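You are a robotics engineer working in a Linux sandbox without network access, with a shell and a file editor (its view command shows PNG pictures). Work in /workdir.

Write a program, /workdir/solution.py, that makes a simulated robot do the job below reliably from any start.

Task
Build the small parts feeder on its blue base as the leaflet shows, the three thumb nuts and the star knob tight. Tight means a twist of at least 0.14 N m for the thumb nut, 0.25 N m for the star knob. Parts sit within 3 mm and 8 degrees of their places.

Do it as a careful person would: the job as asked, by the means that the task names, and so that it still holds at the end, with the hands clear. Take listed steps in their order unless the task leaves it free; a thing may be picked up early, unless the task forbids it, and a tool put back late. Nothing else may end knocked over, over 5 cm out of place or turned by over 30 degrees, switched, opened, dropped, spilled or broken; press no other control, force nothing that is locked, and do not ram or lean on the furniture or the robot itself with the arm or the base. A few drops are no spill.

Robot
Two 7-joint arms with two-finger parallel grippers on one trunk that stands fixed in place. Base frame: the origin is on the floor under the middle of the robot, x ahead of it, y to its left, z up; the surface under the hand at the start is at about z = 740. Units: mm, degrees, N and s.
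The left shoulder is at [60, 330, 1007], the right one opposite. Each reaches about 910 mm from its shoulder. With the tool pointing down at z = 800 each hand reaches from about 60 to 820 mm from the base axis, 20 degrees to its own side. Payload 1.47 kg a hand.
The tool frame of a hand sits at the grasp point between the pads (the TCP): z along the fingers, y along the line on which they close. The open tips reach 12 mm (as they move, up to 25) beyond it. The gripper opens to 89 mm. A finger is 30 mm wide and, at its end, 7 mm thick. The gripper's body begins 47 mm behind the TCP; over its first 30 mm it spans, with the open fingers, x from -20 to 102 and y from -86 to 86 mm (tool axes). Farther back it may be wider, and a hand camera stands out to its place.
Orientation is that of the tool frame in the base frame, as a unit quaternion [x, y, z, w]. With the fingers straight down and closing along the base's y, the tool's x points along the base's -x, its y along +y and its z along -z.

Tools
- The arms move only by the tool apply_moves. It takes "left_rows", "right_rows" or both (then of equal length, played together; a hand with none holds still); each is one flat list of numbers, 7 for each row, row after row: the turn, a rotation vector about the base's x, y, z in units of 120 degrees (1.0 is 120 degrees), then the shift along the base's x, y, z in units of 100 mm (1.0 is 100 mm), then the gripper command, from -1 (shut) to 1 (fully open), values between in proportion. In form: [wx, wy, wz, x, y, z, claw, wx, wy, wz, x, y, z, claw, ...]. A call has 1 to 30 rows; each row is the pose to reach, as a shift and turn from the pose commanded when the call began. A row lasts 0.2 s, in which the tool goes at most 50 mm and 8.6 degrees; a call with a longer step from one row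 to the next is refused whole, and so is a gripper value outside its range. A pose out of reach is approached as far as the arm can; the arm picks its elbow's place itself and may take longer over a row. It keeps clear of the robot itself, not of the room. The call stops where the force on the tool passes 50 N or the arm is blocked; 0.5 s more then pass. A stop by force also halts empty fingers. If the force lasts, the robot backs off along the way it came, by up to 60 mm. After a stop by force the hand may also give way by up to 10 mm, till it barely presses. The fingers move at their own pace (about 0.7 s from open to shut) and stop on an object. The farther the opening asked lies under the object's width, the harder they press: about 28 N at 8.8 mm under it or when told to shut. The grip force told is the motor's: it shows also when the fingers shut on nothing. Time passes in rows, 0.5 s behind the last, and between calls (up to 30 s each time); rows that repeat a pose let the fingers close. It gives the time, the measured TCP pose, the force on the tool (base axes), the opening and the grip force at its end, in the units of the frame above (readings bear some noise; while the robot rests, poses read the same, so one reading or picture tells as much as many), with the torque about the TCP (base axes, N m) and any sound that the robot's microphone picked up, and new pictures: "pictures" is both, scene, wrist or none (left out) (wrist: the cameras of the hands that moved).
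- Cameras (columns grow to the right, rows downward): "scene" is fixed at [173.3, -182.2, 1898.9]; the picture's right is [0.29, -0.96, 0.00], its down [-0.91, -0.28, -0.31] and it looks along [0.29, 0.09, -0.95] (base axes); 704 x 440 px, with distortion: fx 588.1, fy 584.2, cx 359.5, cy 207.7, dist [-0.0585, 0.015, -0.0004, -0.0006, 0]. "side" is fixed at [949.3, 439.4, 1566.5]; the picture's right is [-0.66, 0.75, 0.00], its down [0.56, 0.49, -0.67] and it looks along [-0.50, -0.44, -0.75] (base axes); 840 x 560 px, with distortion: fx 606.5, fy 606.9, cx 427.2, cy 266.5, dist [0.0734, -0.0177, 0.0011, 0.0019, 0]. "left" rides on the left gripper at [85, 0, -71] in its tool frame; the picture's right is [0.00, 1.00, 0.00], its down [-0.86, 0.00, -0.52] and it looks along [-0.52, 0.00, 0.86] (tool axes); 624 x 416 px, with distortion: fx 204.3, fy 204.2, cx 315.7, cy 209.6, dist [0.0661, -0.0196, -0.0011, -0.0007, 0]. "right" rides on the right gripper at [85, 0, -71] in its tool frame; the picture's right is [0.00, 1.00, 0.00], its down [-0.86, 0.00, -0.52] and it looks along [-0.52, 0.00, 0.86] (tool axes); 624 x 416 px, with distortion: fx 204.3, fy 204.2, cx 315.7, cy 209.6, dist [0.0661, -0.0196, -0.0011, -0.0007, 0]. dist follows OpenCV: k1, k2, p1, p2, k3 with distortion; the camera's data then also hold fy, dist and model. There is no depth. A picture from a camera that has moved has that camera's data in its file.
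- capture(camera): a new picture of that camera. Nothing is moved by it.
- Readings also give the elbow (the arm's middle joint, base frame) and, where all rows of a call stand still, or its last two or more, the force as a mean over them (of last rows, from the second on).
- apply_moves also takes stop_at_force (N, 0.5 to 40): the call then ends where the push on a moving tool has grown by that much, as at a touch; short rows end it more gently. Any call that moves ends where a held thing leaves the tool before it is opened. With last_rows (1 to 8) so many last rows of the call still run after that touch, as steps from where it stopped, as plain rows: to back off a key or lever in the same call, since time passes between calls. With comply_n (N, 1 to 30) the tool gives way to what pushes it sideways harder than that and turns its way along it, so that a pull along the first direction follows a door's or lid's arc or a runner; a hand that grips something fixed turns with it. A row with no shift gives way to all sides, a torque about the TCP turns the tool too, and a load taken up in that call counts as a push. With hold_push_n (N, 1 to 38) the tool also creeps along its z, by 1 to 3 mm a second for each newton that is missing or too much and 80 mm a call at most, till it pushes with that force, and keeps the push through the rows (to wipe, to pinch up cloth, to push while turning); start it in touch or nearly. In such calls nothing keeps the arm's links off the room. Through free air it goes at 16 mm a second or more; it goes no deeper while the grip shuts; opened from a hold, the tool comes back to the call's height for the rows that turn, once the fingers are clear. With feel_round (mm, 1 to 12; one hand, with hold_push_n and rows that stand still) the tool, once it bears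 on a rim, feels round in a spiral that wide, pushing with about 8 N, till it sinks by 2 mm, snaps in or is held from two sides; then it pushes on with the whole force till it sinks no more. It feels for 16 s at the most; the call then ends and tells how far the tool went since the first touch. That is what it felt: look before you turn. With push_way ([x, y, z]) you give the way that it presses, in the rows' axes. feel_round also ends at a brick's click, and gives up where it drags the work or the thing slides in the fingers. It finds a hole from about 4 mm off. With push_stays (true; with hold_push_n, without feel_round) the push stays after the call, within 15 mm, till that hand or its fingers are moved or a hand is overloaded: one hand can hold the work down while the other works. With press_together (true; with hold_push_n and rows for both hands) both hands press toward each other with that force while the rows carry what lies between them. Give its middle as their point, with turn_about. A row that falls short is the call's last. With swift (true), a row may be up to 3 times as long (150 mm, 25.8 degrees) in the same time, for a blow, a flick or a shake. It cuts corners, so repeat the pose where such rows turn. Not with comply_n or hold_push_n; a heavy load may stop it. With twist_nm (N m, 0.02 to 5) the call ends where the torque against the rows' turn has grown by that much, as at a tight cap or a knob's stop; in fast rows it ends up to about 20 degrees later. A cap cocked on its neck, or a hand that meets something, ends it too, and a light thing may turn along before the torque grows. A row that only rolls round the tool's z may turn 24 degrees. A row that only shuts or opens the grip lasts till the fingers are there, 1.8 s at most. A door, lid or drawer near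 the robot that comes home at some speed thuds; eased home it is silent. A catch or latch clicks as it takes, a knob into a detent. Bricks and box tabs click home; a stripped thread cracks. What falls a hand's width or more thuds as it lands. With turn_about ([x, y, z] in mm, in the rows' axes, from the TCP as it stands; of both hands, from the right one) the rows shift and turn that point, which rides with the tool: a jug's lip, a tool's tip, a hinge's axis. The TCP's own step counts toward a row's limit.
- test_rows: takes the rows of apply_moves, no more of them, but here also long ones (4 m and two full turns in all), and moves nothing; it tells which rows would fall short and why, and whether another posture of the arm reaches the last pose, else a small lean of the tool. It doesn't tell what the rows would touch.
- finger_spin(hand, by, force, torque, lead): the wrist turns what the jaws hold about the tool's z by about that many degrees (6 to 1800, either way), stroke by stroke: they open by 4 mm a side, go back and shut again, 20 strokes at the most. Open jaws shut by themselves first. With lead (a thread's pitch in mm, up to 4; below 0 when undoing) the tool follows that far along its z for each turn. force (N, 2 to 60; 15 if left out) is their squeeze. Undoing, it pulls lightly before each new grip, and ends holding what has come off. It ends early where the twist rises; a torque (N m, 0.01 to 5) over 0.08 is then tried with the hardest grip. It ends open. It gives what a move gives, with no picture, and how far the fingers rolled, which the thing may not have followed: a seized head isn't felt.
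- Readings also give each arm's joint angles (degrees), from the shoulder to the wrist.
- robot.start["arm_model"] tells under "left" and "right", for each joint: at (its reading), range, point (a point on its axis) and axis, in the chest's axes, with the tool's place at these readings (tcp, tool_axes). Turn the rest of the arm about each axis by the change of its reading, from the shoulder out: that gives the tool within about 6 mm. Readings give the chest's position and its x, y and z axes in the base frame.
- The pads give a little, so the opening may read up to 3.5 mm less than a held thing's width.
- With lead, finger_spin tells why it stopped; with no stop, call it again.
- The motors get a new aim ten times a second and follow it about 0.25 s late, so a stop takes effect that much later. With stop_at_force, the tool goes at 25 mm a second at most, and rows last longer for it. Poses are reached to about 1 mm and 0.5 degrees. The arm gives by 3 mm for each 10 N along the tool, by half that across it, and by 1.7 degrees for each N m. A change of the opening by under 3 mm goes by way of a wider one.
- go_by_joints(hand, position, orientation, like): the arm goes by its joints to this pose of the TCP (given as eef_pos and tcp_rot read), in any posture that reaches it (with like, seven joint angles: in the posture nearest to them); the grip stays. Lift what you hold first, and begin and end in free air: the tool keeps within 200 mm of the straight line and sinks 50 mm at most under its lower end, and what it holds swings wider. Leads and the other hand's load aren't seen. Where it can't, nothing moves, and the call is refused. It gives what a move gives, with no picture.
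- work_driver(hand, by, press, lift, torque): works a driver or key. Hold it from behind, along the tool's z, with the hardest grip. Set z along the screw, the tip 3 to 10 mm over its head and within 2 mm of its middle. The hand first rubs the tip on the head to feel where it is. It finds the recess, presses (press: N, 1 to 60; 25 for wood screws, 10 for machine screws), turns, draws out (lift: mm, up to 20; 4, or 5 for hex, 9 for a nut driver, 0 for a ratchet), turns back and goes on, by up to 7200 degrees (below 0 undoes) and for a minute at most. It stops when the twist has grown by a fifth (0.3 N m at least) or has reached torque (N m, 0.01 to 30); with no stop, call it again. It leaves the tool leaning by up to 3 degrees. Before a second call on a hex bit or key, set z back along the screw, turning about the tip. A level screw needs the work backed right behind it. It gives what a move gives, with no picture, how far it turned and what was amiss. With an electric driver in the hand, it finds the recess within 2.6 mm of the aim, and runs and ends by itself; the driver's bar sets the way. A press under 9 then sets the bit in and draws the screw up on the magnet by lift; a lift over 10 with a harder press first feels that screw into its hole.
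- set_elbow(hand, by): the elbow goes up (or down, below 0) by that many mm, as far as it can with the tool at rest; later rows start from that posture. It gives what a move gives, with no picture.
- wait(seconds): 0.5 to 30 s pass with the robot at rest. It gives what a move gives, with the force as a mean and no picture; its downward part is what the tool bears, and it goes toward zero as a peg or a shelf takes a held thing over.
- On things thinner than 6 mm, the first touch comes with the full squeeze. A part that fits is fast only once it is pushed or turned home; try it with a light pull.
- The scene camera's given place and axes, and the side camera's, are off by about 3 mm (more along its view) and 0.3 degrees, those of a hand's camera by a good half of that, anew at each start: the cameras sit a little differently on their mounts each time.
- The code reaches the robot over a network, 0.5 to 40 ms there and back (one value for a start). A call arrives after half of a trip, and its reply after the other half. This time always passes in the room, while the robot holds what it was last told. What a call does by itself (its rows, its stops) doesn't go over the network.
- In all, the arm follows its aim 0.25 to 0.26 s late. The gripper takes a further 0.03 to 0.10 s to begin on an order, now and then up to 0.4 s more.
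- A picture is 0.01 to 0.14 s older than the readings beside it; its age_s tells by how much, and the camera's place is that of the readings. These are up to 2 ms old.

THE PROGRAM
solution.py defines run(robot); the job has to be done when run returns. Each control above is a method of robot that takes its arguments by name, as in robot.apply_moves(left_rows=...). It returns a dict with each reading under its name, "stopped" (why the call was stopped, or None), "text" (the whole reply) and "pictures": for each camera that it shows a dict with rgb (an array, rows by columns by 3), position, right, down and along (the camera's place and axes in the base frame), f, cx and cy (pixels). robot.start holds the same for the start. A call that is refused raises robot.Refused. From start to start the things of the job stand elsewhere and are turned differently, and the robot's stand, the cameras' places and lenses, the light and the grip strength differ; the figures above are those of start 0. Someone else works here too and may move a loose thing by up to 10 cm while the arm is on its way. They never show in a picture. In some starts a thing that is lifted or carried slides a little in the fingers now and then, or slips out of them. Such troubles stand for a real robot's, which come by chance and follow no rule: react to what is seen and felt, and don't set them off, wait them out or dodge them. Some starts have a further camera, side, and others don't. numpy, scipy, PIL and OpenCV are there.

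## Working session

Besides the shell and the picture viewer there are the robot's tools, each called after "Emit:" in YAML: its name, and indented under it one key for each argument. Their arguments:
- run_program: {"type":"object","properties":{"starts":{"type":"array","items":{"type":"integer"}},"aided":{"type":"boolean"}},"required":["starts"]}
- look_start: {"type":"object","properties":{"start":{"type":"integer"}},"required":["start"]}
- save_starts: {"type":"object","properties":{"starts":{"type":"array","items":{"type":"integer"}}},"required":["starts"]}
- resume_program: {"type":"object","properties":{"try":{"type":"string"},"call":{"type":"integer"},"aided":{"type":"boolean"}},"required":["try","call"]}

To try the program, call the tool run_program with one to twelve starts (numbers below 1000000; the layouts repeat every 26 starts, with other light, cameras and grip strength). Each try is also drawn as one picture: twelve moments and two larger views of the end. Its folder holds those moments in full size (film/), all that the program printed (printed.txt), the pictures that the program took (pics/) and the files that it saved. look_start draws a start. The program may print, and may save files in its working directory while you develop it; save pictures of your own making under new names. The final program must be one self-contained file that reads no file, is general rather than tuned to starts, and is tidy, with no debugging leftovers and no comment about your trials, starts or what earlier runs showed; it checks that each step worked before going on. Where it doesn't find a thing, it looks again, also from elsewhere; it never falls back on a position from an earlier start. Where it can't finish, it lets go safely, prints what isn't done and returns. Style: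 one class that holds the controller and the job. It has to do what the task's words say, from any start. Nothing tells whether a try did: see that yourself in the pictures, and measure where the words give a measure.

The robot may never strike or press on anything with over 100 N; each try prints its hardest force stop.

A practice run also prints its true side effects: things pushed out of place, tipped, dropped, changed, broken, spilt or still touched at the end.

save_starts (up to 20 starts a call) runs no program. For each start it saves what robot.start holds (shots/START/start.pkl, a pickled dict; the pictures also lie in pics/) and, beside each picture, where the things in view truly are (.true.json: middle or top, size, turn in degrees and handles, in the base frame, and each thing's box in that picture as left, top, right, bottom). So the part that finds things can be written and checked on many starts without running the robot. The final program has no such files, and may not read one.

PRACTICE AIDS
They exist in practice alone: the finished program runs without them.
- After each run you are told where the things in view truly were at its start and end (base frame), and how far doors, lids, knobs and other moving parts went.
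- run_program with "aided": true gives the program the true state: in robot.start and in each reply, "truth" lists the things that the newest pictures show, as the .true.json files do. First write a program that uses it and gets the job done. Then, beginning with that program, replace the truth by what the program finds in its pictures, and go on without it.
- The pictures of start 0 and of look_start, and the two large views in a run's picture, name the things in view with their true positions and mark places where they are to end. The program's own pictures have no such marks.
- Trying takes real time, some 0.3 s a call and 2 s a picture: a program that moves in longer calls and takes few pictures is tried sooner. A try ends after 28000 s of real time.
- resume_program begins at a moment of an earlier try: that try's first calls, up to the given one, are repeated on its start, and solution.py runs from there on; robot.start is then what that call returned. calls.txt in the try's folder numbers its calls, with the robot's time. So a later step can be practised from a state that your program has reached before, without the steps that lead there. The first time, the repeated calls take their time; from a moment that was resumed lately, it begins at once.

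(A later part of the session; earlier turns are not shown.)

```bash
cd /workdir; cat src/c_camera.py src/d_search.py
```

```text
# ---------------------------------------------------------------- pictures

FAINT_EDGE = 0.015
STORED = 8000
BINS = np.array([24, 48, 56])
FINE_COLOUR = np.array([3, 0.25, 0.15], np.float32)
COLOUR_SPAN = np.arcsinh(np.array([(-2.6, -1.8, -1.6), (0.9, 1.0, 1.0)], np.float32) / FINE_COLOUR)


def colour_votes():
    """For each material and colour bin, how much that colour speaks for it (1) or against it (-1).
    The bins are finest near the table's colour; bin 0 is for pixels that show the robot."""
    axes = [middles(low, high, (high - low) / count)[0] for low, high, count in zip(*COLOUR_SPAN, BINS)]
    colours = np.sinh(np.stack(np.meshgrid(*axes, indexing="ij"), -1).reshape(-1, 3)) * FINE_COLOUR
    density = []
    for row in COLOURS.values():
        spread = np.zeros((3, 3))
        spread[np.tril_indices(3)] = row[3:9]
        misfit = norm((colours - row[:3]) @ inverse(spread).T) ** 2
        density.append((1 + misfit / 5) ** -4 / np.linalg.det(spread))
    shares = np.array([row[9] for row in COLOURS.values()])
    anything = shares @ density / shares.sum() + 0.2
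    votes = np.tanh(np.log(np.array(density) / anything) / 2)
    return np.c_[np.zeros(len(votes)), votes].astype(np.float32)


VOTES = colour_votes()


def project(view, points):
    """The columns, rows and depths at which a view shows points of the base frame."""
    x, y, z = np.moveaxis((points - view.pose[:3, 3]) @ (view.pose[:3, :3] @ view.lens.T), -1, 0)
    depth = np.maximum(z, 1)
    return x / depth, y / depth, depth


def sample(image, columns, rows, method=cv2.INTER_NEAREST):
    """An image's values at the pixels; zero outside it."""
    if columns.size == 0:
        return np.zeros(columns.shape + image.shape[2:], image.dtype)
    tables = (np.asarray(table, np.float32).reshape(-1, columns.shape[-1]) for table in (columns, rows))
    return cv2.remap(image, *tables, method).reshape(columns.shape + image.shape[2:])


def bare_view(camera, picture):
    """A picture freed from its distortion, with its lens and place."""
    axes = Rotation.from_matrix(np.array([picture[key] for key in ("right", "down", "along")]).T).as_matrix()
    given, rgb = frame(axes, picture["position"]), picture["rgb"]
    lens = np.array([(picture["f"], 0, picture["cx"]), (0, picture.get("fy", picture["f"]), picture["cy"]), (0, 0, 1)])
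    tables = cv2.initUndistortRectifyMap(lens, np.array(picture.get("dist", [0] * 5), float), None, lens, rgb.shape[1::-1], cv2.CV_32F)
    return Record(camera=camera, given=given, pose=given, lens=lens, focal=lens[0, 0],
                  rgb=cv2.remap(rgb, *tables, cv2.INTER_LANCZOS4, borderMode=cv2.BORDER_REPLICATE),
                  free=cv2.remap(np.ones(rgb.shape[:2], np.uint8), *tables, cv2.INTER_NEAREST))


def grid_over(area, step, height=0):
    return np.stack(np.meshgrid(*(np.arange(a, b + 0.1, step) for a, b in np.transpose(area)), [height]), -1)[:, :, 0]


def table_colour(view):
    """The colour of the table top as this camera shows it."""
    colours = sample(view.rgb, *project(view, grid_over([(280, -450), (750, 450)], 8, TABLE))[:2]).reshape(-1, 3).astype(float)
    colours = colours[colours[:, 1] > 50]
    warmth = colours[:, 0] / (colours[:, 2] + 1)
    return np.median(colours[warmth > np.percentile(warmth, 55)], 0)


def uncovered(view, solids):
    """1 where none of the solids shows in the picture, else 0."""
    size = view.free.shape[::-1]
    grid = grid_over([(1.5, 1.5), size], 4, 1)
    far = apply(view.pose, unit(grid.reshape(-1, 3) @ inverse(view.lens).T) * 2000)
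    covered = hidden(solids, far, view.pose[:3, 3], shrink=-1).reshape(grid.shape[:2])
    return 1 - cv2.resize(covered.astype(np.uint8), size, interpolation=cv2.INTER_NEAREST)


def develop(view, table):
    """Replace a view's pixels by colour bins, gradients and an edge field, leaving out what the robot covers.
    Colours are brightness, redness and blueness against the table's, as logarithms."""
    view.free *= uncovered(view, view.covers)
    smooth = cv2.GaussianBlur(view.rgb.astype(np.float32), (0, 0), 0.6) / table.astype(np.float32)
    red, green, blue = cv2.split(np.log(smooth + np.float32(0.05)))
    bins = [np.clip((np.arcsinh(feature / fine) - low) / (high - low) * int(count), 0, int(count) - 1).astype(np.uint16)
            for feature, fine, low, high, count in zip((green, red - green, blue - green), FINE_COLOUR, *COLOUR_SPAN, BINS)]
    view.bins = (1 + (bins[0] * int(BINS[1]) + bins[1]) * int(BINS[2]) + bins[2]) * view.free
    level = cv2.blur(sum(cv2.split(smooth)) / 3, (9, 9))[..., None] + 0.2
    dx, dy = (cv2.Sobel(smooth, -1, i, 1 - i, scale=1 / 8) / level for i in (1, 0))
    cosine, sine = (dot(dx, dx) - dot(dy, dy)) / 3, dot(dx, dy) * 2 / 3
    strength = np.sqrt(cv2.magnitude(cosine, sine)) + 1e-6
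    crisp = (strength - cv2.blur(cv2.erode(strength, np.ones((5, 5))), (5, 5))).clip(0) ** 2
    gain = view.free * crisp / (crisp + FAINT_EDGE ** 2) / cv2.dilate(strength, np.ones((3, 3))) ** 2
    view.dx, view.dy, field = ((part * STORED).astype(np.int16) for part in (dx, dy, cv2.merge([cosine * gain, sine * gain])))
    view.fields, view.rgb = {0: field}, None
    return view


def edge_field(view, columns, rows, blur):
    """At pixels: edge strength times the cosine and sine of twice its direction, spread over about blur pixels."""
    sigma = 0 if blur < 0.85 else 2 ** round(np.log2(blur))
    shrink = max(sigma, 1)
    if sigma not in view.fields:
        field = cv2.GaussianBlur(view.fields[0].astype(np.float32), (0, 0), sigma)[::shrink, ::shrink] * (1 + sigma ** 2) ** 0.5
        view.fields[sigma] = (field / np.maximum(norm(field)[..., None] / (0.6 * STORED), 1)).astype(np.int16)
    return sample(view.fields[sigma], columns / shrink, rows / shrink, cv2.INTER_LINEAR) * np.float32(1 / STORED)


def find_edges(view, points, directions, reach):
    """For points on a model's edges: the picture's normal there, the way along it to the
    nearest edge that runs alike, and how sure that is. Reach is in pixels."""
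    pixels = np.array(project(view, points)[:2])
    tangent = unit((np.array(project(view, points + directions)[:2]) - pixels).T).T
    normal = np.array([-tangent[1], tangent[0]])
    offsets = np.linspace(-2 * reach - 1, 2 * reach + 1, 8 + 2 * round(2.5 * reach))
    probes = (pixels[..., None] + normal[..., None] * offsets).astype(np.float32)
    dx, dy = (sample(image, *probes, cv2.INTER_CUBIC if reach < 2 else cv2.INTER_LINEAR) for image in (view.dx, view.dy))
    across, along = (norm(dx * x + dy * y) for x, y in np.float32([normal, tangent])[..., None, None] / STORED)
    left, middle, right = across[:, :-2], across[:, 1:-1], across[:, 2:]
    peak = (middle >= left) & (middle > right)
    fine = offsets[1:-1] + (offsets[1] - offsets[0]) * peak * (right - left) / (2 * np.maximum(2 * middle - left - right, 1e-9))
    strength = np.maximum(middle - 2 * along[:, 1:-1], 0) * peak * sample(view.free, *probes)[:, 1:-1]
    weight = strength / (strength + 3 * FAINT_EDGE) * np.exp(-0.5 * (fine / reach) ** 2)
    best = np.arange(len(points)), weight.argmax(1)
    return normal.T, fine[best], weight[best]


def refine(model, start, views, reaches, leeway, blockers=(), mounts=None, pivot=None):
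    """Fit a model's pose to the edges in the views, searching so many mm from them round by round.
    Leeway is how far it is expected to lie from the start (mm and degrees in the axes of the
    pivot, by default its centre). Given the cameras' mounts, it corrects these as well."""
    cameras = sorted({view.camera for view in views}) if mounts else []
    prior = 1 / np.r_[leeway, [2, 2, 4, 0.25, 0.25, 0.25] * len(cameras)] ** 2
    pivot, total = pose(*model.centre) if pivot is None else pivot, np.zeros(len(prior))
    for round_, reach in enumerate(reaches):
        place = start @ pivot @ twist(total[:6]) @ inverse(pivot)
        if round_ % 3 == 0:
            shown = [seen_edges(model, apply(inverse(place), view.pose[:3, 3]), blockers, place) for view in views]
        normal_matrix, pull = np.diag(prior), -prior * total
        for view, edges in zip(views, shown):
            stride = 1 + len(edges) // 250 * int(reach > 1)
            edges = edges[::stride]
            points = apply(place, edges[:, :3])
            local = apply(inverse(view.pose), points)
            depth = np.maximum(local[:, 2:], 20)
            scale = view.focal / depth.mean() if len(depth) else 1
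            pixels = np.clip(reach * scale, 0.7, 6)
            normal, miss, weight = find_edges(view, points, edges[:, 3:6] @ place[:3, :3].T, pixels)
            slope = np.c_[normal, -dot(normal, local[:, :2]) / depth[:, 0]] * view.focal / depth
            own = slope @ view.pose[:3, :3].T @ (place @ pivot)[:3, :3]
            jacobian = np.zeros((len(points), len(prior)))
            jacobian[:, :6] = np.c_[own, np.radians(np.cross(apply(inverse(pivot), edges[:, :3]), own))]
            if cameras:
                first = 6 + 6 * cameras.index(view.camera)
                jacobian[:, first:first + 6] = -np.c_[slope, np.radians(np.cross(local, slope))]
            weight = weight * stride * np.minimum(edges[:, 6] * scale / 3, 1) / (1 + (2 * miss / pixels) ** 2)
            normal_matrix += jacobian.T @ (jacobian * weight[:, None])
            pull += jacobian.T @ (miss * weight)
        total += np.linalg.solve(normal_matrix, pull)
        for view in views if cameras else ():
            first = 6 + 6 * cameras.index(view.camera)
            view.pose = view.given @ mounts[view.camera] @ twist(total[first:first + 6])
    for camera, change in zip(cameras, total[6:].reshape(-1, 6)):
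        mounts[camera] = mounts[camera] @ twist(change)
    return start @ pivot @ twist(total[:6]) @ inverse(pivot)


# ---------------------------------------------------------------- finding a model in pictures

SPIRAL = np.arange(160)
DIRECTIONS = (turn(2, 137.508 * SPIRAL) @ turn(1, np.degrees(np.arccos(1 - (SPIRAL + 0.5) / 80))))[:, :, 2]
BENCH = np.array([(170, -680), (980, 680)])
CHANCE_EDGE = 0.12


def draw_evenly(rows, weights, count):
    """So many rows, picked in proportion to the weights."""
    marks = (np.arange(count) * 0.618034 + 0.3) % 1 * weights.sum()
    return rows[np.searchsorted(np.cumsum(weights), marks)] if len(rows) else np.zeros((count, rows.shape[1]))


def surface_points(model, count):
    return draw_evenly(model.surface[:, :3], model.surface[:, 6], count)


def homogeneous(vectors, last):
    return np.vstack([vectors.T, np.full(len(vectors), last)]).astype(np.float32)


def sketch(model, eye, count, blockers=(), place=pose()):
    """Samples of what an eye sees of a model: surface points, edge points and edge directions; the
    surface points' materials; and the whole area and length that the samples stand for."""
    edges, surface = seen_edges(model, eye, blockers, place), seen_surface(model, eye, blockers, place)
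    length = edges[:, 6] * np.sqrt(1.000001 - dot(edges[:, 3:6], unit(eye - edges[:, :3])) ** 2)
    area = surface[:, 6] * dot(surface[:, 3:6], unit(eye - surface[:, :3]))
    edges, surface = draw_evenly(edges, length, count), draw_evenly(surface, area, count)
    samples = np.array([homogeneous(surface[:, :3], 1), homogeneous(edges[:, :3], 1), homogeneous(edges[:, 3:6], 0)])
    return samples, surface[:, 7].astype(np.int32), np.array([area.sum(), length.sum()])


def aspects(model):
    """The model's sketches from all directions, and their mean area and length."""
    if not model.aspects:
        sketches = [sketch(model, model.centre + way * (300 + model.radius), 64) for way in DIRECTIONS]
        samples, materials, sizes = map(np.array, zip(*sketches))
        model.aspects = samples, materials, sizes, sizes.mean(0)
    return model.aspects


def in_picture(view, poses, samples):
    """Homogeneous picture coordinates of groups of samples, for each pose."""
    return np.moveaxis((view.lens @ inverse(view.pose)[:3] @ poses).astype(np.float32)[:, None] @ samples, 0, 2)


def edge_match(view, points, directions, blur):
    """For each pose, how strongly the picture shows the sampled edges within blur pixels."""
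    columns, rows = points[:2] / np.maximum(points[2], 1)
    x, y = directions[0] - columns * directions[2], directions[1] - rows * directions[2]
    field = edge_field(view, columns, rows, blur)
    return ((field[..., 0] * (y * y - x * x) - 2 * field[..., 1] * x * y) / (x * x + y * y + 1e-6)).mean(1)


def evidence(model, view, poses, samples, materials, sizes, blur):
    """How well a view bears out a sketch at each pose, and how much of the model it shows."""
    surface, points, directions = in_picture(view, poses, samples)
    scale = view.focal / max(surface[2, :, 0].mean(), 60)
    bins = sample(view.bins, *surface[:2] / np.maximum(surface[2], 1))
    area, length = np.transpose(sizes / aspects(model)[3]) * min(scale, 1.2) ** 2
    colour, shown = VOTES.take(materials * VOTES.shape[1] + bins).mean(1), (bins > 0).mean(1)
    lines = edge_match(view, points, directions, blur * scale) - CHANCE_EDGE * shown
    return 2 * lines * length + colour * area, shown * area


def rate(model, poses, views, blur, count=64):
    """The evidence for each of many poses; edges may be about blur mm off."""
    samples, materials, sizes, _ = aspects(model)
    total, centres = np.zeros(len(poses)), poses[:, :3, :3] @ model.centre + poses[:, :3, 3]
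    for view in views:
        columns, rows, depth = project(view, centres)
        margin, (height, width) = model.radius * view.focal / depth / 2, view.free.shape
        inside = np.flatnonzero((np.minimum(columns, rows) > -margin) & (np.maximum(columns - width, rows - height) < margin) & (depth > 40))
        for first in range(0, len(inside), 600):
            chosen = inside[first:first + 600]
            way = (view.pose[:3, 3] - centres[chosen])[:, None] @ poses[chosen, :3, :3]
            side = (way[:, 0] @ DIRECTIONS.T).argmax(1)
            total[chosen] += evidence(model, view, poses[chosen], samples[side, ..., :count], materials[side, :count], sizes[side], blur)[0]
    return total


def judge(model, place, views, blockers=(), blur=0.3):
    """The evidence for one pose with all that hides it taken into account, and how much of it shows."""
    total = np.zeros(2)
    for view in views:
        seen = sketch(model, apply(inverse(place), view.pose[:3, 3]), 256, blockers, place)
        total += np.ravel(evidence(model, view, place[None], *seen, blur))
    return total


def surrounded(model, place, views):
    """How much the table round a thing has the thing's own colour."""
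    around = pose(*apply(place, model.centre)[:2], TABLE)
    grid = polygon(model.radius + 8, 0, 32, around)[None]
    return colour_layer(views, model.mark, grid).clip(0).mean() if model.mark else 0


def nearest_views(views, point, count):
    """The views that show a point largest."""
    views = [view for view in views if sample(view.free, *project(view, point[None])[:2])[0]]
    return sorted(views, key=lambda view: norm(view.pose[:3, 3] - point) / view.focal)[:count]


def spread_over(rotations, anchor, spots):
    """All poses with one of the rotations that put a point of the model at one of the spots."""
    poses = np.tile(np.eye(4, dtype=np.float32), (len(rotations), len(spots), 1, 1))
    poses[..., :3, :3] = rotations[:, None]
    poses[..., :3, 3] = spots - (rotations @ anchor)[:, None]
    return poses.reshape(-1, 4, 4)


def lowest(model, poses):
    """The height of the model's lowest point at each pose."""
    return (poses[..., 2, :3] @ model.corners.T).min(-1) + poses[..., 2, 3]


def distinct(model, poses, scores, count, apart):
    """The best poses that lie so many mm apart from each other."""
    order = np.argsort(scores)[:-4000:-1]
    probes = model.centre + np.eye(3)[0 if model.period in (360, None) else 2:] * model.radius * 0.6
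    marks = (np.vstack([model.centre, probes]) @ poses[order, :3, :3].transpose(0, 2, 1) + poses[order, None, :3, 3])
    chosen, left = [], np.ones(len(order), bool)
    while left.any() and len(chosen) < count:
        chosen.append(left.argmax())
        left &= norm(marks - marks[chosen[-1]]).max(1) > apart
    return poses[order[chosen]].astype(float)


def climb(model, seeds, views, blurs, freedom, floor=None):
    """Improve poses by rounds of small random changes. Freedom weighs shifts and turns in the model's axes."""
    random = np.random.default_rng(0)
    pivot = pose(*model.centre)
    for blur in blurs:
        size = blur * np.asarray(freedom) * np.repeat([0.8, 70 / model.radius], 3)
        changes = np.array([pivot @ twist(v) @ inverse(pivot) for v in random.normal(size=(48, 6)) * size])
        changes[0] = np.eye(4)
        trials = seeds[:, None] @ changes
        if floor is not None:
            trials[..., 2, 3] += np.maximum(floor - lowest(model, trials), 0)
        scores = rate(model, trials.reshape(-1, 4, 4), views, blur).reshape(len(seeds), -1)
        seeds = trials[np.arange(len(seeds)), scores.argmax(1)]
    return seeds, scores.max(1)


def colour_layer(views, material, grid):
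    """How far the views agree that the points of a grid have a material's colour."""
    votes, weights = 0, 0.3
    for view in views:
        columns, rows, depth = project(view, grid)
        bins = sample(view.bins, columns, rows)
        weight = np.minimum(view.focal / depth, 1) * (bins > 0)
        votes, weights = votes + weight * VOTES[MATERIALS.index(material), bins].clip(-0.3), weights + weight
    return cv2.GaussianBlur(votes / weights, (0, 0), 1.5)


def table_span(views):
    """The near right and the far left corner of the table."""
    grid = grid_over(BENCH, 5, TABLE)
    bare = cv2.morphologyEx((colour_layer(views, "table", grid) > 0.05).astype(np.uint8), cv2.MORPH_OPEN, np.ones((5, 5)))
    xs, ys = grid[0, bare.mean(0) > 0.2, 0], grid[bare.mean(1) > 0.2, 0, 1]
    return np.array([(xs.min(), ys.min()), (xs.max(), ys.max())])


def attitudes(model, tumbled):
    """Rotations to try for a thing that stands upright, or that may have fallen over."""
    step = min(900 / model.radius, 22.5)
    if model.period is None:
        return turn(2, middles(-12, 12, step)[0])
    if not tumbled:
        return turn(2, middles(0, model.period or 1, step)[0])
    leans = [turn(1, a) for a in range(0, 181 if model.period < 360 else 360, 30 if model.period else 45)]
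    leans += [turn(0, a) for a in (60, 90, 120, -60, -90, -120) if model.period >= 180]
    return np.array([turn(2, yaw) @ rotation for yaw in middles(0, 360, step)[0] for rotation in leans])


def anchor_of(model):
    """The point of a model that is searched for: the middle of its marking colour, or its centre."""
    if not model.mark:
        return model.centre
    marked = model.surface[model.surface[:, 7] == MATERIALS.index(model.mark)]
    return np.average(marked[:, :3], 0, marked[:, 6])


def likely_spots(model, views, area, others, count, heights=(0,)):
    """The likeliest places for a model's anchor, if it rests at one of the heights above the table."""
    anchor = anchor_of(model)
    if model.mark:
        levels = np.unique(np.add.outer(heights, range(6, 50, 8)) // 8 * 8 + 6)
        grids = np.array([grid_over(area, 3, TABLE + level) for level in levels])
        layers = [colour_layer(views, model.mark, grid) for grid in grids]
        layers = np.array([layer - cv2.blur(layer, (35, 35)).clip(0) for layer in layers])
        best = layers.max(0)
        peaks = (layers == best) & (best == cv2.dilate(best, np.ones((13, 13)))) & (best > 0.02)
        spots = grids[peaks][np.argsort(-layers[peaks])]
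    else:
        step = np.clip(model.radius / 9, 4, 14)
        grid = np.vstack([grid_over(area, step, TABLE + anchor[2] + z).reshape(-1, 3) for z in heights])
        fixture = model.period is None
        poses = spread_over(attitudes(model, False)[::2] if fixture else np.eye(3)[None], anchor, grid)
        probes = surface_points(model, int(model.radius / 10)) @ poses[:, :3, :3].transpose(0, 2, 1) + poses[:, None, :3, 3]
        inside = distance(others, probes.reshape(-1, 3)).reshape(len(poses), -1) < (4 if fixture else -1)
        poses = poses[inside.mean(1) < 0.15]
        seeds = distinct(model, poses, rate(model, poses, views, step * 0.4, 40 if fixture else 16), 12 * count, 2 * step)
        seeds, scores = climb(model, seeds, views, step * np.array([0.5, 0.3]), (1, 1, 0, 0, 0, fixture))
        poses = distinct(model, seeds, scores, count, model.radius / 3)
        spots = poses[:, :3, :3] @ anchor + poses[:, :3, 3]
    return spots[distance(others, spots) > -1][:count]


def best_along(model, place, views, moves):
    """Of a series of turns or slides, the one at which the few edges that tell them apart match best."""
    edges = model.edges
    way = unit(apply(inverse(moves[0]) @ moves[1], edges[:, :3]) - edges[:, :3])
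    telling = draw_evenly(edges, edges[:, 6] * (np.abs(dot(way, edges[:, 3:6])) < 0.9) * (norm(edges[:, 7:10]) == 0), 150)
    samples = np.array([homogeneous(telling[:, :3], 1), homogeneous(telling[:, 3:6], 0)])
    poses, total = place @ np.array(moves), 0
    for view in views:
        scale = view.focal / norm(view.pose[:3, 3] - apply(place, model.centre))
        total += min(scale, 1.2) ** 2 * edge_match(view, *in_picture(view, poses, samples), scale * model.radius ** 0.5 / 8)
    return poses[np.argmax(total)]


def polish(model, place, views, blockers=(), reaches=(3, 2, 1.5, 1, 0.7)):
    """Refine a loose thing's pose, and set it level if it stands."""
    spin = 0.01 if model.period == 0 else 15
    if model.period is None:
        reaches = (12, 8, 6, 4) + reaches
    if model.radius < 60:
        place = refine(model, place, views, reaches, (8, 8, 8, 15, 15, spin), blockers)
    if lean(place) > 9:
        return place
    place = pose(*apply(place, model.centre), yaw=bearing(place[:, 0])) @ pose(*-model.centre)
    return refine(model, place, views, reaches, (8, 8, 8 if model.period is not None else 0.3, 0.3, 0.3, spin), blockers)


def doubt(model, place, others):
    """What speaks against a pose by itself: it floats, lies inside the table or is not upright."""
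    points = apply(place, model.corners)
    low = points[:, 2].min()
    feet = points[points[:, 2] < low + 1.5]
    gap = max(TABLE - low, 0)
    while gap < 9 and low - gap > TABLE + 0.5 and distance(others, feet - (0, 0, gap)).min() > 0.5:
        gap += 0.5
    return 0.06 * max(gap - 1, 0) + 0.05 * (lean(place) > 9) + 0.1 * (lean(place) > 120 and model.period > 0)


def best_of(model, poses, views, others, step, freedom, count):
    """The few poses that match best, after they have been improved and refined."""
    seeds = distinct(model, poses, rate(model, poses, views, step * 0.5, 24), 4 * count, step * 1.2)
    seeds, scores = climb(model, seeds, views, step * np.array([0.5, 0.4, 0.3, 0.2]), freedom, TABLE - 1)
    return [polish(model, seed, views, others) for seed in distinct(model, seeds, scores, count, 3)]


def find_at(model, spot, views, others):
    """The best pose for a model whose anchor is near a spot, and how well the pictures agree with it."""
    views, anchor = nearest_views(views, spot, 7 if model.period is not None else 16), anchor_of(model)
    step = np.clip(model.radius / 7, 4, 12)
    window = spot + grid_over(np.outer((-1, 1), (1, 1)) * step * (1 + (model.radius > 35)), step).reshape(-1, 3)
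    small, places = model.radius < 60, []
    for tumbled in (False, True)[:1 + bool(model.mark)]:
        poses = spread_over(attitudes(model, tumbled), anchor, window)
        poses[:, 2, 3] += (TABLE - lowest(model, poses)).clip(0)
        places += best_of(model, poses, views, others, step, (1, 1, small, tumbled, tumbled, 1), 2 + tumbled)
    if model.mark:
        flip = pose(*anchor, roll=180) @ pose(*-anchor)
        places += [polish(model, place @ flip, views, others) for place in places[1:4]]
    elif model.period is None:
        for way in ((0, 1), (1, 0)):
            slides = [pose(*np.multiply(way, length)) for length in range(-200, 200, 2)]
            places += [polish(model, best_along(model, place, views, slides), views, others) for place in places[-2:]]
    elif model.period:
        turns = [pose(yaw=angle) for angle in range(model.period)]
        places += [polish(model, best_along(model, place, views, turns), views, others) for place in places]
    ratings = np.array([judge(model, place, views, others) for place in places])
    doubts = np.array([doubt(model, place, others) for place in places])
    best = np.argmax(ratings[:, 0] - doubts * ratings[:, 1].max())
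    total, shown = ratings[best]
    return places[best], total / (shown + 0.3) - doubts[best] - surrounded(model, places[best], views)
```

```bash
cd /workdir; cat src/e_job.py src/m_motion.py
```

```text
# ---------------------------------------------------------------- grips and steps

ROUND, QUARTERS = range(0, 360, 30), range(0, 360, 90)
PITCHES = range(-180, 180, 15)


def pinch(point, width, yaw, depth, pitch=0, shift=0, cost=0, fits=False, roll=0):
    """A tool pose in a part's frame. The pads close on a point, with the tips so deep beyond it and their
    middle shifted aside. Only a grip that fits is used to put the part into the feeder."""
    tool = pose(*point, yaw=yaw, roll=roll) @ pose(pitch=pitch) @ DOWN @ pose(x=shift, z=depth - tip_depth(width))
    return Record(pose=tool, point=np.array(point, float), width=width, yaw=yaw, fits=fits, cost=cost + (shift / 10) ** 2)


def from_above(point, width, yaws, depths, shifts=(0,), cost=0, pitches=(0, -12, 12, -25, 25)):
    return [pinch(point, width, yaw, depth, pitch, shift, cost + 0.5 * (depths[0] - depth) + abs(pitch) / 4, True)
            for yaw in yaws for depth in depths for shift in shifts for pitch in pitches]


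def from_all_sides(point, width, yaws, depths=(9, 6, 4), cost=0):
    return [pinch(point, width, yaw, depth, pitch, shift, cost + 0.4 * (depths[0] - depth))
            for yaw in yaws for depth in depths for pitch in PITCHES for shift in (0, -6, 6, -11, 11)]


def when_lying(point, width, yaws, roll=0):
    """Shallow grips for drawing a lying part out of a tight place; rolled by 90 degrees, they close on its ends."""
    return [pinch(point, width, yaw, depth, pitch, shift, 3 - 0.4 * depth, roll=roll)
            for yaw in yaws for depth in (5, 2, -0.5) for pitch in PITCHES[::2] for shift in (0, -6, 6, -11, 11)]


def by_the_rim(radius, height, wall, bearings, depths):
    return [grip for angle in bearings for grip in from_above(
        turn(2, angle) @ (radius, 0, height), wall, (angle + 90, angle - 90), depths)]


def tool_grips(reach, height):
    """Grips for a track tool whose arm ends so far from its body's middle, at that height."""
    return (from_above((0, 0, 28), 18, (0,), (8, 4.5), (4.5, 8)) + from_above((0, 0, 28), 18, (180,), (8, 4.5), (-4.5, -8))
            + from_all_sides((0, 0, 24), 18, (0, 180)) + from_all_sides(((reach - 9) / 2, 0, height), reach + 9, (90, 270), cost=1)
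            + when_lying((0, 0, 17), 34, (0, 180), 90) + when_lying((0, 0, 4), 18, (90, 270)))


def part(grips, entry, sure, short=0, push=0, leans=(0,), **thread):
    """How a part is handled. Entry is the height above its seat at which it meets its counterpart, and
    short the height at which a thread or the fingers stop it. Sure is the match that confirms it in close
    pictures, push the force that seats it, and leans are those at which it may be let go on the table."""
    return Record(grips=grips, entry=entry, sure=sure, short=short, push=push, leans=leans, thread=thread)


PARTS = {
    "feeder base": part([], entry=0, sure=0.6),
    "magnet coil": part(
        from_above((0, 0, 60), 20, (0, 180), (5.5, 2)) + from_above((0, 0, 60), 26.6, (90, 270), (5.5, 2), cost=1)
        + from_all_sides((0, 0, 32), 27, (0, 180)) + from_all_sides((0, 0, 32), 34.4, (90, 270)),
        entry=10, sure=0.5, push=10),
    "spring pack": part(
        from_above((6.3, 0, 63), 22, (0, 180), (9, 5), (0, -6, 6)) + from_above((6.3, 0, 63), 19.7, (90, 270), (6,), cost=1)
        + from_all_sides((6.3, 0, 63), 22, (0, 180)) + from_all_sides((6.3, 0, 63), 19.7, (90, 270))
        + when_lying((0, 0, 8), 33, (90, 270)) + when_lying((6.3, 0, 63), 19.7, (90, 270)),
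        entry=10, sure=0.25, push=10),
    "drive plate": part(
        from_above((0, 0, 22), 41.5, ROUND, (9, 7)) + from_all_sides((0, 0, 22), 41.5, ROUND, (6,)),
        entry=18.7, sure=0.7, push=10),
    "thumb nut": part(
        from_above((0, 0, 9), 19, ROUND, (3, 1.5), pitches=(0,)) + from_all_sides((0, 0, 9), 19, ROUND, (6, 4))
        + when_lying((0, 0, 7.4), 14.7, (0, 180), 90) + when_lying((0, 0, 9), 19, QUARTERS),
        entry=12.3, sure=0.5, short=7, leans=(0, 15, 90, 105), lead=1.0, tight=0.14),
    "drive cover": part(by_the_rim(80.7, 79, 3.5, ROUND, (8,)), entry=10, sure=0.7, short=7),
    "feeder bowl": part(by_the_rim(80, 29, 4, (*range(60, 160, 20), 207, 270, 335), (15, 7)), entry=4.5, sure=0.5),
    "centre cone": part(
        from_above((0, 0, 5), 54, ROUND, (3, 0)) + from_all_sides((0, 0, 5), 54, ROUND, (6, 3)),
        entry=39, sure=0.9, push=6, leans=(0, 15, 90, 105)),
    "clamp washer": part(from_above((0, 0, 1.5), 27.8, ROUND, (4.5, 1)), entry=21, sure=0.4, short=4),
    "star knob": part(
        from_above((0, 0, 23), 37.8, range(0, 360, 60), (8,), pitches=(0,)) + from_all_sides((0, 0, 23), 37.8, range(0, 360, 60)),
        entry=18, sure=0.35, short=11, leans=(0, 90, 105), lead=1.5, tight=0.25),
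    "light gate": part(tool_grips(34.2, 25), entry=14.5, sure=0.6, push=15),
    "air jet": part(tool_grips(25.5, 26), entry=14.5, sure=0.6, push=15),
    "track wiper": part(tool_grips(27, 22), entry=14.5, sure=0.6, push=15),
}
# The leaflet's steps: each part, the thing that carries it, and its seat in that thing's frame.
STEPS = [Record(name=name, carrier=carrier, seat=seat) for name, carrier, seats in (
    ("magnet coil", "feeder base", [pose(z=24)]),
    ("spring pack", "feeder base", [raised(pocket, 24) for pocket in POCKETS]),
    ("drive plate", "feeder base", [pose(z=94.3)]),
    ("thumb nut", "drive plate", [raised(pocket @ STUD, 6.4) for pocket in POCKETS]),
    ("drive cover", "feeder base", [pose(z=24)]),
    ("feeder bowl", "drive plate", [pose(z=32)]),
    ("centre cone", "feeder bowl", [pose(z=3.7)]),
    ("clamp washer", "feeder bowl", [pose(z=21.7)]),
    ("star knob", "feeder bowl", [pose(z=24.7)]),
    *((name, "feeder bowl", [raised(LUGS[name], 22) @ pose(yaw=180)]) for name in LUGS)) for seat in seats]
SEARCH_ORDER = ["drive cover", "feeder bowl", "drive plate", "holders", "magnet coil", "spring pack", "light gate",
                "track wiper", "air jet", "thumb nut", "centre cone", "star knob", "clamp washer"]
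WASHER_POST = pose(z=16)


def facing_out(x, y, z, tilt=0):
    """A tool pose with the camera on the far side, the fingers tilted away from the robot."""
    return pose(x, y, z, pitch=-tilt) @ pose(yaw=180) @ DOWN


def new_thing(name, place, quality):
    """A thing in the room. Its pose is stale while it is lost; its step is set once it is built in."""
    return Record(name=name, model=SHAPES[name], pose=place, quality=quality, lost=False, step=None, grip=None, grasp=None)


def alike(model, place):
    """The poses in which a model looks as it does at a pose."""
    return [place @ pose(yaw=angle) for angle in range(0, 360, model.period or 30)]


def nearest_alike(model, place, other):
    """Of all poses in which a model looks as it does at a pose, the one nearest to another."""
    yaw = bearing(place[:3, :2].T @ other[:3, 0])
    return place @ pose(yaw=round(yaw / model.period) * model.period if model.period else yaw)


def grounded(model, place):
    """A pose set down on the table or a holder, if it is within a picture's error of that."""
    gaps = TABLE + np.array([0, 8, 16]) - lowest(model, place)
    return raised(place, gaps[np.abs(gaps) < 2.5].sum())


def squared(model, place):
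    """A pose that looks the same, with a round thing's y axis level."""
    return place @ pose(yaw=bearing(place[2, :2])) if model.period == 0 and 9 < lean(place) < 171 else place


def flattened(place):
    """A pose at the origin, turned the shortest way until one of its axes is plumb."""
    axis = place[:3, np.abs(place[2, :3]).argmax()]
    return frame(swing(axis, (0, 0, np.sign(axis[2]))) @ place[:3, :3], (0, 0, 0))


def workable(tool):
    """Whether the fingers point downward and close along a nearly level line."""
    return tool[2, 2] < -0.17 and abs(tool[2, 1]) < 0.6


def cheaper(best, pickup, leave, goal, fits, extra=0):
    """The better of a move and a new one, which takes a thing by that pickup and leaves it at the goal."""
    if leave is None:
        return best
    cost = pickup.cost + leave.cost + extra + np.abs(leave.joints - pickup.take.joints).max() / 150
    return best if best and best.cost <= cost else Record(**{**vars(pickup), "cost": cost}, leave=leave, goal=goal, fits=fits)


def vantages(hand, point, reach):
    """Tool poses whose camera has a point well in its picture from about so far off, and a cost for each."""
    outward = bearing(point - SHOULDER[hand])
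    rotations = [(turn(2, outward) @ turn(1, -tilt) @ turn(2, yaw) @ DOWN[:3, :3], tilt)
                 for tilt in (0, 20, 40) for yaw in range(0, 360, 45)]
    ways = [turn(2, outward + angle) @ turn(1, slant)[:, 2] for slant in (15, 30, 45) for angle in ROUND]
    return [(frame(rotation, point + way * reach * far - rotation @ HAND_CAMERA[:3, 3]), tilt / 30 + 4 * (far - 1))
            for rotation, tilt in rotations for way in ways for far in (1, 1.25, 1.6, 2.1)
            if way @ rotation @ HAND_CAMERA[:3, 2] < -0.85]


class FeederBuilder:
    """Looks, plans and moves; build() does the job."""

    def __init__(self, robot):
        self.robot, self.reading = robot, dict(robot.start)
        self.aim = {hand: self.tool(hand) for hand in HANDS}
        self.claw = dict.fromkeys(HANDS, OPEN)
        self.mounts = {camera: np.eye(4) for camera in robot.start["pictures"]}
        self.tints = {}
        self.things, self.failures = [], []
        self.base = self.held = None
        self.hand = HANDS[0]
        self.area = BENCH

    # ------------------------------------------------------------ moving

    def note(self, reply):
        """Take in a reply's readings. A thing that has left the hand interrupts the work."""
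        self.reading.update(reply)
        if self.held and ("left the tool" in str(reply["stopped"]) or not self.holding(self.held.grip)):
            thing, self.held, self.aim[self.hand] = self.held, None, self.tool()
            self.lose(thing, self.tool() @ thing.grasp)
            raise InterruptedError(f"the {thing.name} slipped out")
        return reply

    def holding(self, grip):
        return max(grip.width - 4, 1.2) < self.opening() < grip.width + 5

    def tool(self, hand=None):
        """The measured pose of a TCP, by default the working hand's."""
        hand = hand or self.hand
        return frame(Rotation.from_quat(self.reading[f"{hand}_tcp_rot"]).as_matrix(), self.reading[f"{hand}_eef_pos"])

    def joints(self, hand=None):
        return np.array(self.reading[f"{hand or self.hand}_joint angles"])

    def opening(self, hand=None):
        return float(np.clip(self.reading[f"{hand or self.hand}_opening"], 0, OPEN))

    def send(self, path, **options):
        """Play a list of tool poses. True if nothing stopped it."""
        hand = self.hand
        for first in range(0, len(path), 30):
            rows = [[*step[3:] / 120, *step[:3] / 100, 2 * self.claw[hand] / OPEN - 1]
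                    for step in (difference(goal, self.aim[hand]) for goal in path[first:first + 30])]
            reply = self.note(self.robot.apply_moves(**{f"{hand}_rows": np.ravel(rows).tolist()}, **options))
            self.aim[hand] = path[first:first + 30][-1]
            if reply["stopped"] or "hold_push_n" in options or "comply_n" in options:
                self.aim[hand] = self.tool()
            if reply["stopped"]:
                return False
        return True

    def glide(self, goal, step=30, **options):
        """Move the tool along a straight line, so many mm a row. True if nothing stopped it."""
        start = self.aim[self.hand]
        change = difference(goal, start)
        count = int(max(norm(change[:3]) / step, norm(change[3:]) / 8)) + 1
        return self.send([between(start, goal, (i + 1) / count) for i in range(count)], **options)

    def shift(self, way, step=30, **options):
        return self.glide(shifted(self.aim[self.hand], way), step, **options)

    def stay(self, rows=1, **options):
        return self.send([self.aim[self.hand]] * rows, **options)

    def set_claw(self, opening):
        self.claw[self.hand] = float(np.clip(opening, 0, OPEN))
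        self.stay()

    def settle(self, goal, tolerance):
        """Correct the tool's place until it reads as at the goal; the joints stick a little."""
        for _ in range(3):
            error = goal[:3, 3] - self.tool()[:3, 3]
            if norm(error) > tolerance:
                self.shift(np.clip(0.7 * error, -3, 3))

    def swing_to(self, goal, joints):
        """Go to a pose by the joints. True if the hand got there."""
        try:
            reply = self.note(self.robot.go_by_joints(
                hand=self.hand, position=goal[:3, 3].tolist(), like=joints.tolist(),
                orientation=Rotation.from_matrix(goal[:3, :3]).as_quat().tolist()))
        except self.robot.Refused:
            return False
        self.aim[self.hand] = self.tool() if reply["stopped"] else goal
        return not reply["stopped"]

    # ------------------------------------------------------------ keeping clear

    def solids(self, *but):
        """The solids of all known things that are not in the hand, but for those given."""
        return [s for thing in self.others(*but) for s in moved(thing.model.solids, thing.pose)]

    def others(self, *but):
        return [thing for thing in self.things if not thing.lost and not any(thing is other for other in (self.held, *but))]

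    def cloud(self, *but):
        """A search tree of points on those things."""
        return cKDTree(np.vstack([np.zeros((1, 3))] + [apply(thing.pose, thing.model.cloud) for thing in self.others(*but)]))

    def load_balls(self):
        """Balls that cover the working hand and what it holds, in the tool frame."""
        balls = hand_balls(max(self.opening(), self.claw[self.hand]))
        if not self.held:
            return balls
        points = apply(self.held.grasp, self.held.model.cloud)
        points = points[np.unique(points // 12, axis=0, return_index=True)[1]]
        return np.vstack([balls, np.c_[points, np.full(len(points), 7)]])

    def room(self, joints, balls, cloud):
        """The least distance of the working arm, with those balls on its tool, from everything else."""
        bends, tool = skeleton(self.hand, joints)
        load, arm = np.c_[apply(tool, balls[:, :3]), balls[:, 3]], arm_balls(bends)
        other = arm_balls(skeleton(OTHER[self.hand], self.joints(OTHER[self.hand]))[0])
        own = np.vstack([load, arm])
        nearest = np.minimum(cloud.query(own[:, :3], distance_upper_bound=150)[0], own[:, 2] - FLOOR)
        return min(least_gap(np.vstack([load, arm[-5:]]), np.vstack([TRUNK, other])), (nearest - own[:, 3]).min())

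    def free_way(self, start, end, balls, cloud):
        """Whether the joints can go evenly from one posture to another."""
        count = int(np.abs(end - start) @ (12, 10, 8, 9, 4, 5, 2) / 18) + 3
        way = np.linspace(start, end, count)
        needed = min(15, self.room(start, balls, cloud) - 2, self.room(end, balls, cloud) - 2)
        tips = np.array([skeleton(self.hand, joints)[1][:3, 3] for joints in way])
        if norm(tips - np.linspace(tips[0], tips[-1], count)).max() > 170 or tips[:, 2].min() < tips[[0, -1], 2].min() - 40:
            return False
        return all(self.room(joints, balls, cloud) >= needed for joints in way[1:-1])

    def routes(self, goal):
        """Lists of poses that lead to a goal, the short ones first."""
        here, side = self.aim[self.hand], -SIDE[self.hand]
        top = max(here[2, 3], goal[2, 3])

        def above(place, height, back=0):
            return shifted(place, (*unit(SHOULDER[self.hand] - place[:3, 3])[:2] * back, height - place[2, 3]))

        yield [goal]
        for lift, back in ((20, 0), (70, 0), (70, 50), (140, 0), (140, 80)):
            first, second = above(here, top + lift, back), above(goal, top + lift, back)
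            yield from ([first, goal], [second, goal], [above(between(here, goal, 0.5), top + lift, back), goal], [first, second, goal])
        for home in (facing_out(380, 250 * side, 1060), facing_out(450, 330 * side, 1120, 30), PARK[self.hand]):
            first, second = above(here, here[2, 3] + 90, 40), above(goal, goal[2, 3] + 90, 40)
            yield from ([home, goal], [first, home, goal], [home, second, goal], [first, home, second, goal])

    def free_route(self, goal, balls, cloud):
        """The poses and postures of the shortest free route to a goal, or None."""
        for route in self.routes(goal) if posture(self.hand, goal) is not None else ():
            way = [self.joints()] + [posture(self.hand, place) for place in route]
            if all(joints is not None for joints in way) and all(self.free_way(*leg, balls, cloud) for leg in zip(way, way[1:])):
                return list(zip(route, way[1:]))
        return None

    def travel(self, goal, tries=3):
        """Go to a pose through free air, if need be from a little higher. True if the hand got there."""
        balls, cloud = self.load_balls(), self.cloud()
        for left in reversed(range(tries)):
            route = self.free_route(goal, balls, cloud)
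            if route and all(self.swing_to(*stop) for stop in route):
                return True
            if route or left:
                self.shift((0, 0, 30), stop_at_force=15)
        return False

    def hover_over(self, place):
        """The lowest pose over another at which the hand and its load are in free air."""
        balls, cloud = self.load_balls(), self.cloud()
        best = (-np.inf, raised(place, 30))
        for height in range(30, 260, 12):
            joints = posture(self.hand, raised(place, height))
            room = -np.inf if joints is None else self.room(joints, balls, cloud)
            if room > best[0]:
                best = room, raised(place, height)
            if room > 14:
                break
        return best[1]

    def rise(self):
        self.glide(self.hover_over(self.aim[self.hand]))

    def use(self, hand):
        """Let a hand do the work from now on, with the other one out of the way."""
        if hand != self.hand:
            self.park()
            self.hand = hand

    def park(self):
        if norm(self.aim[self.hand][:3, 3] - PARK[self.hand][:3, 3]) > 5 and not self.travel(PARK[self.hand]):
            raise RuntimeError(f"the {self.hand} hand finds no free way back")
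```

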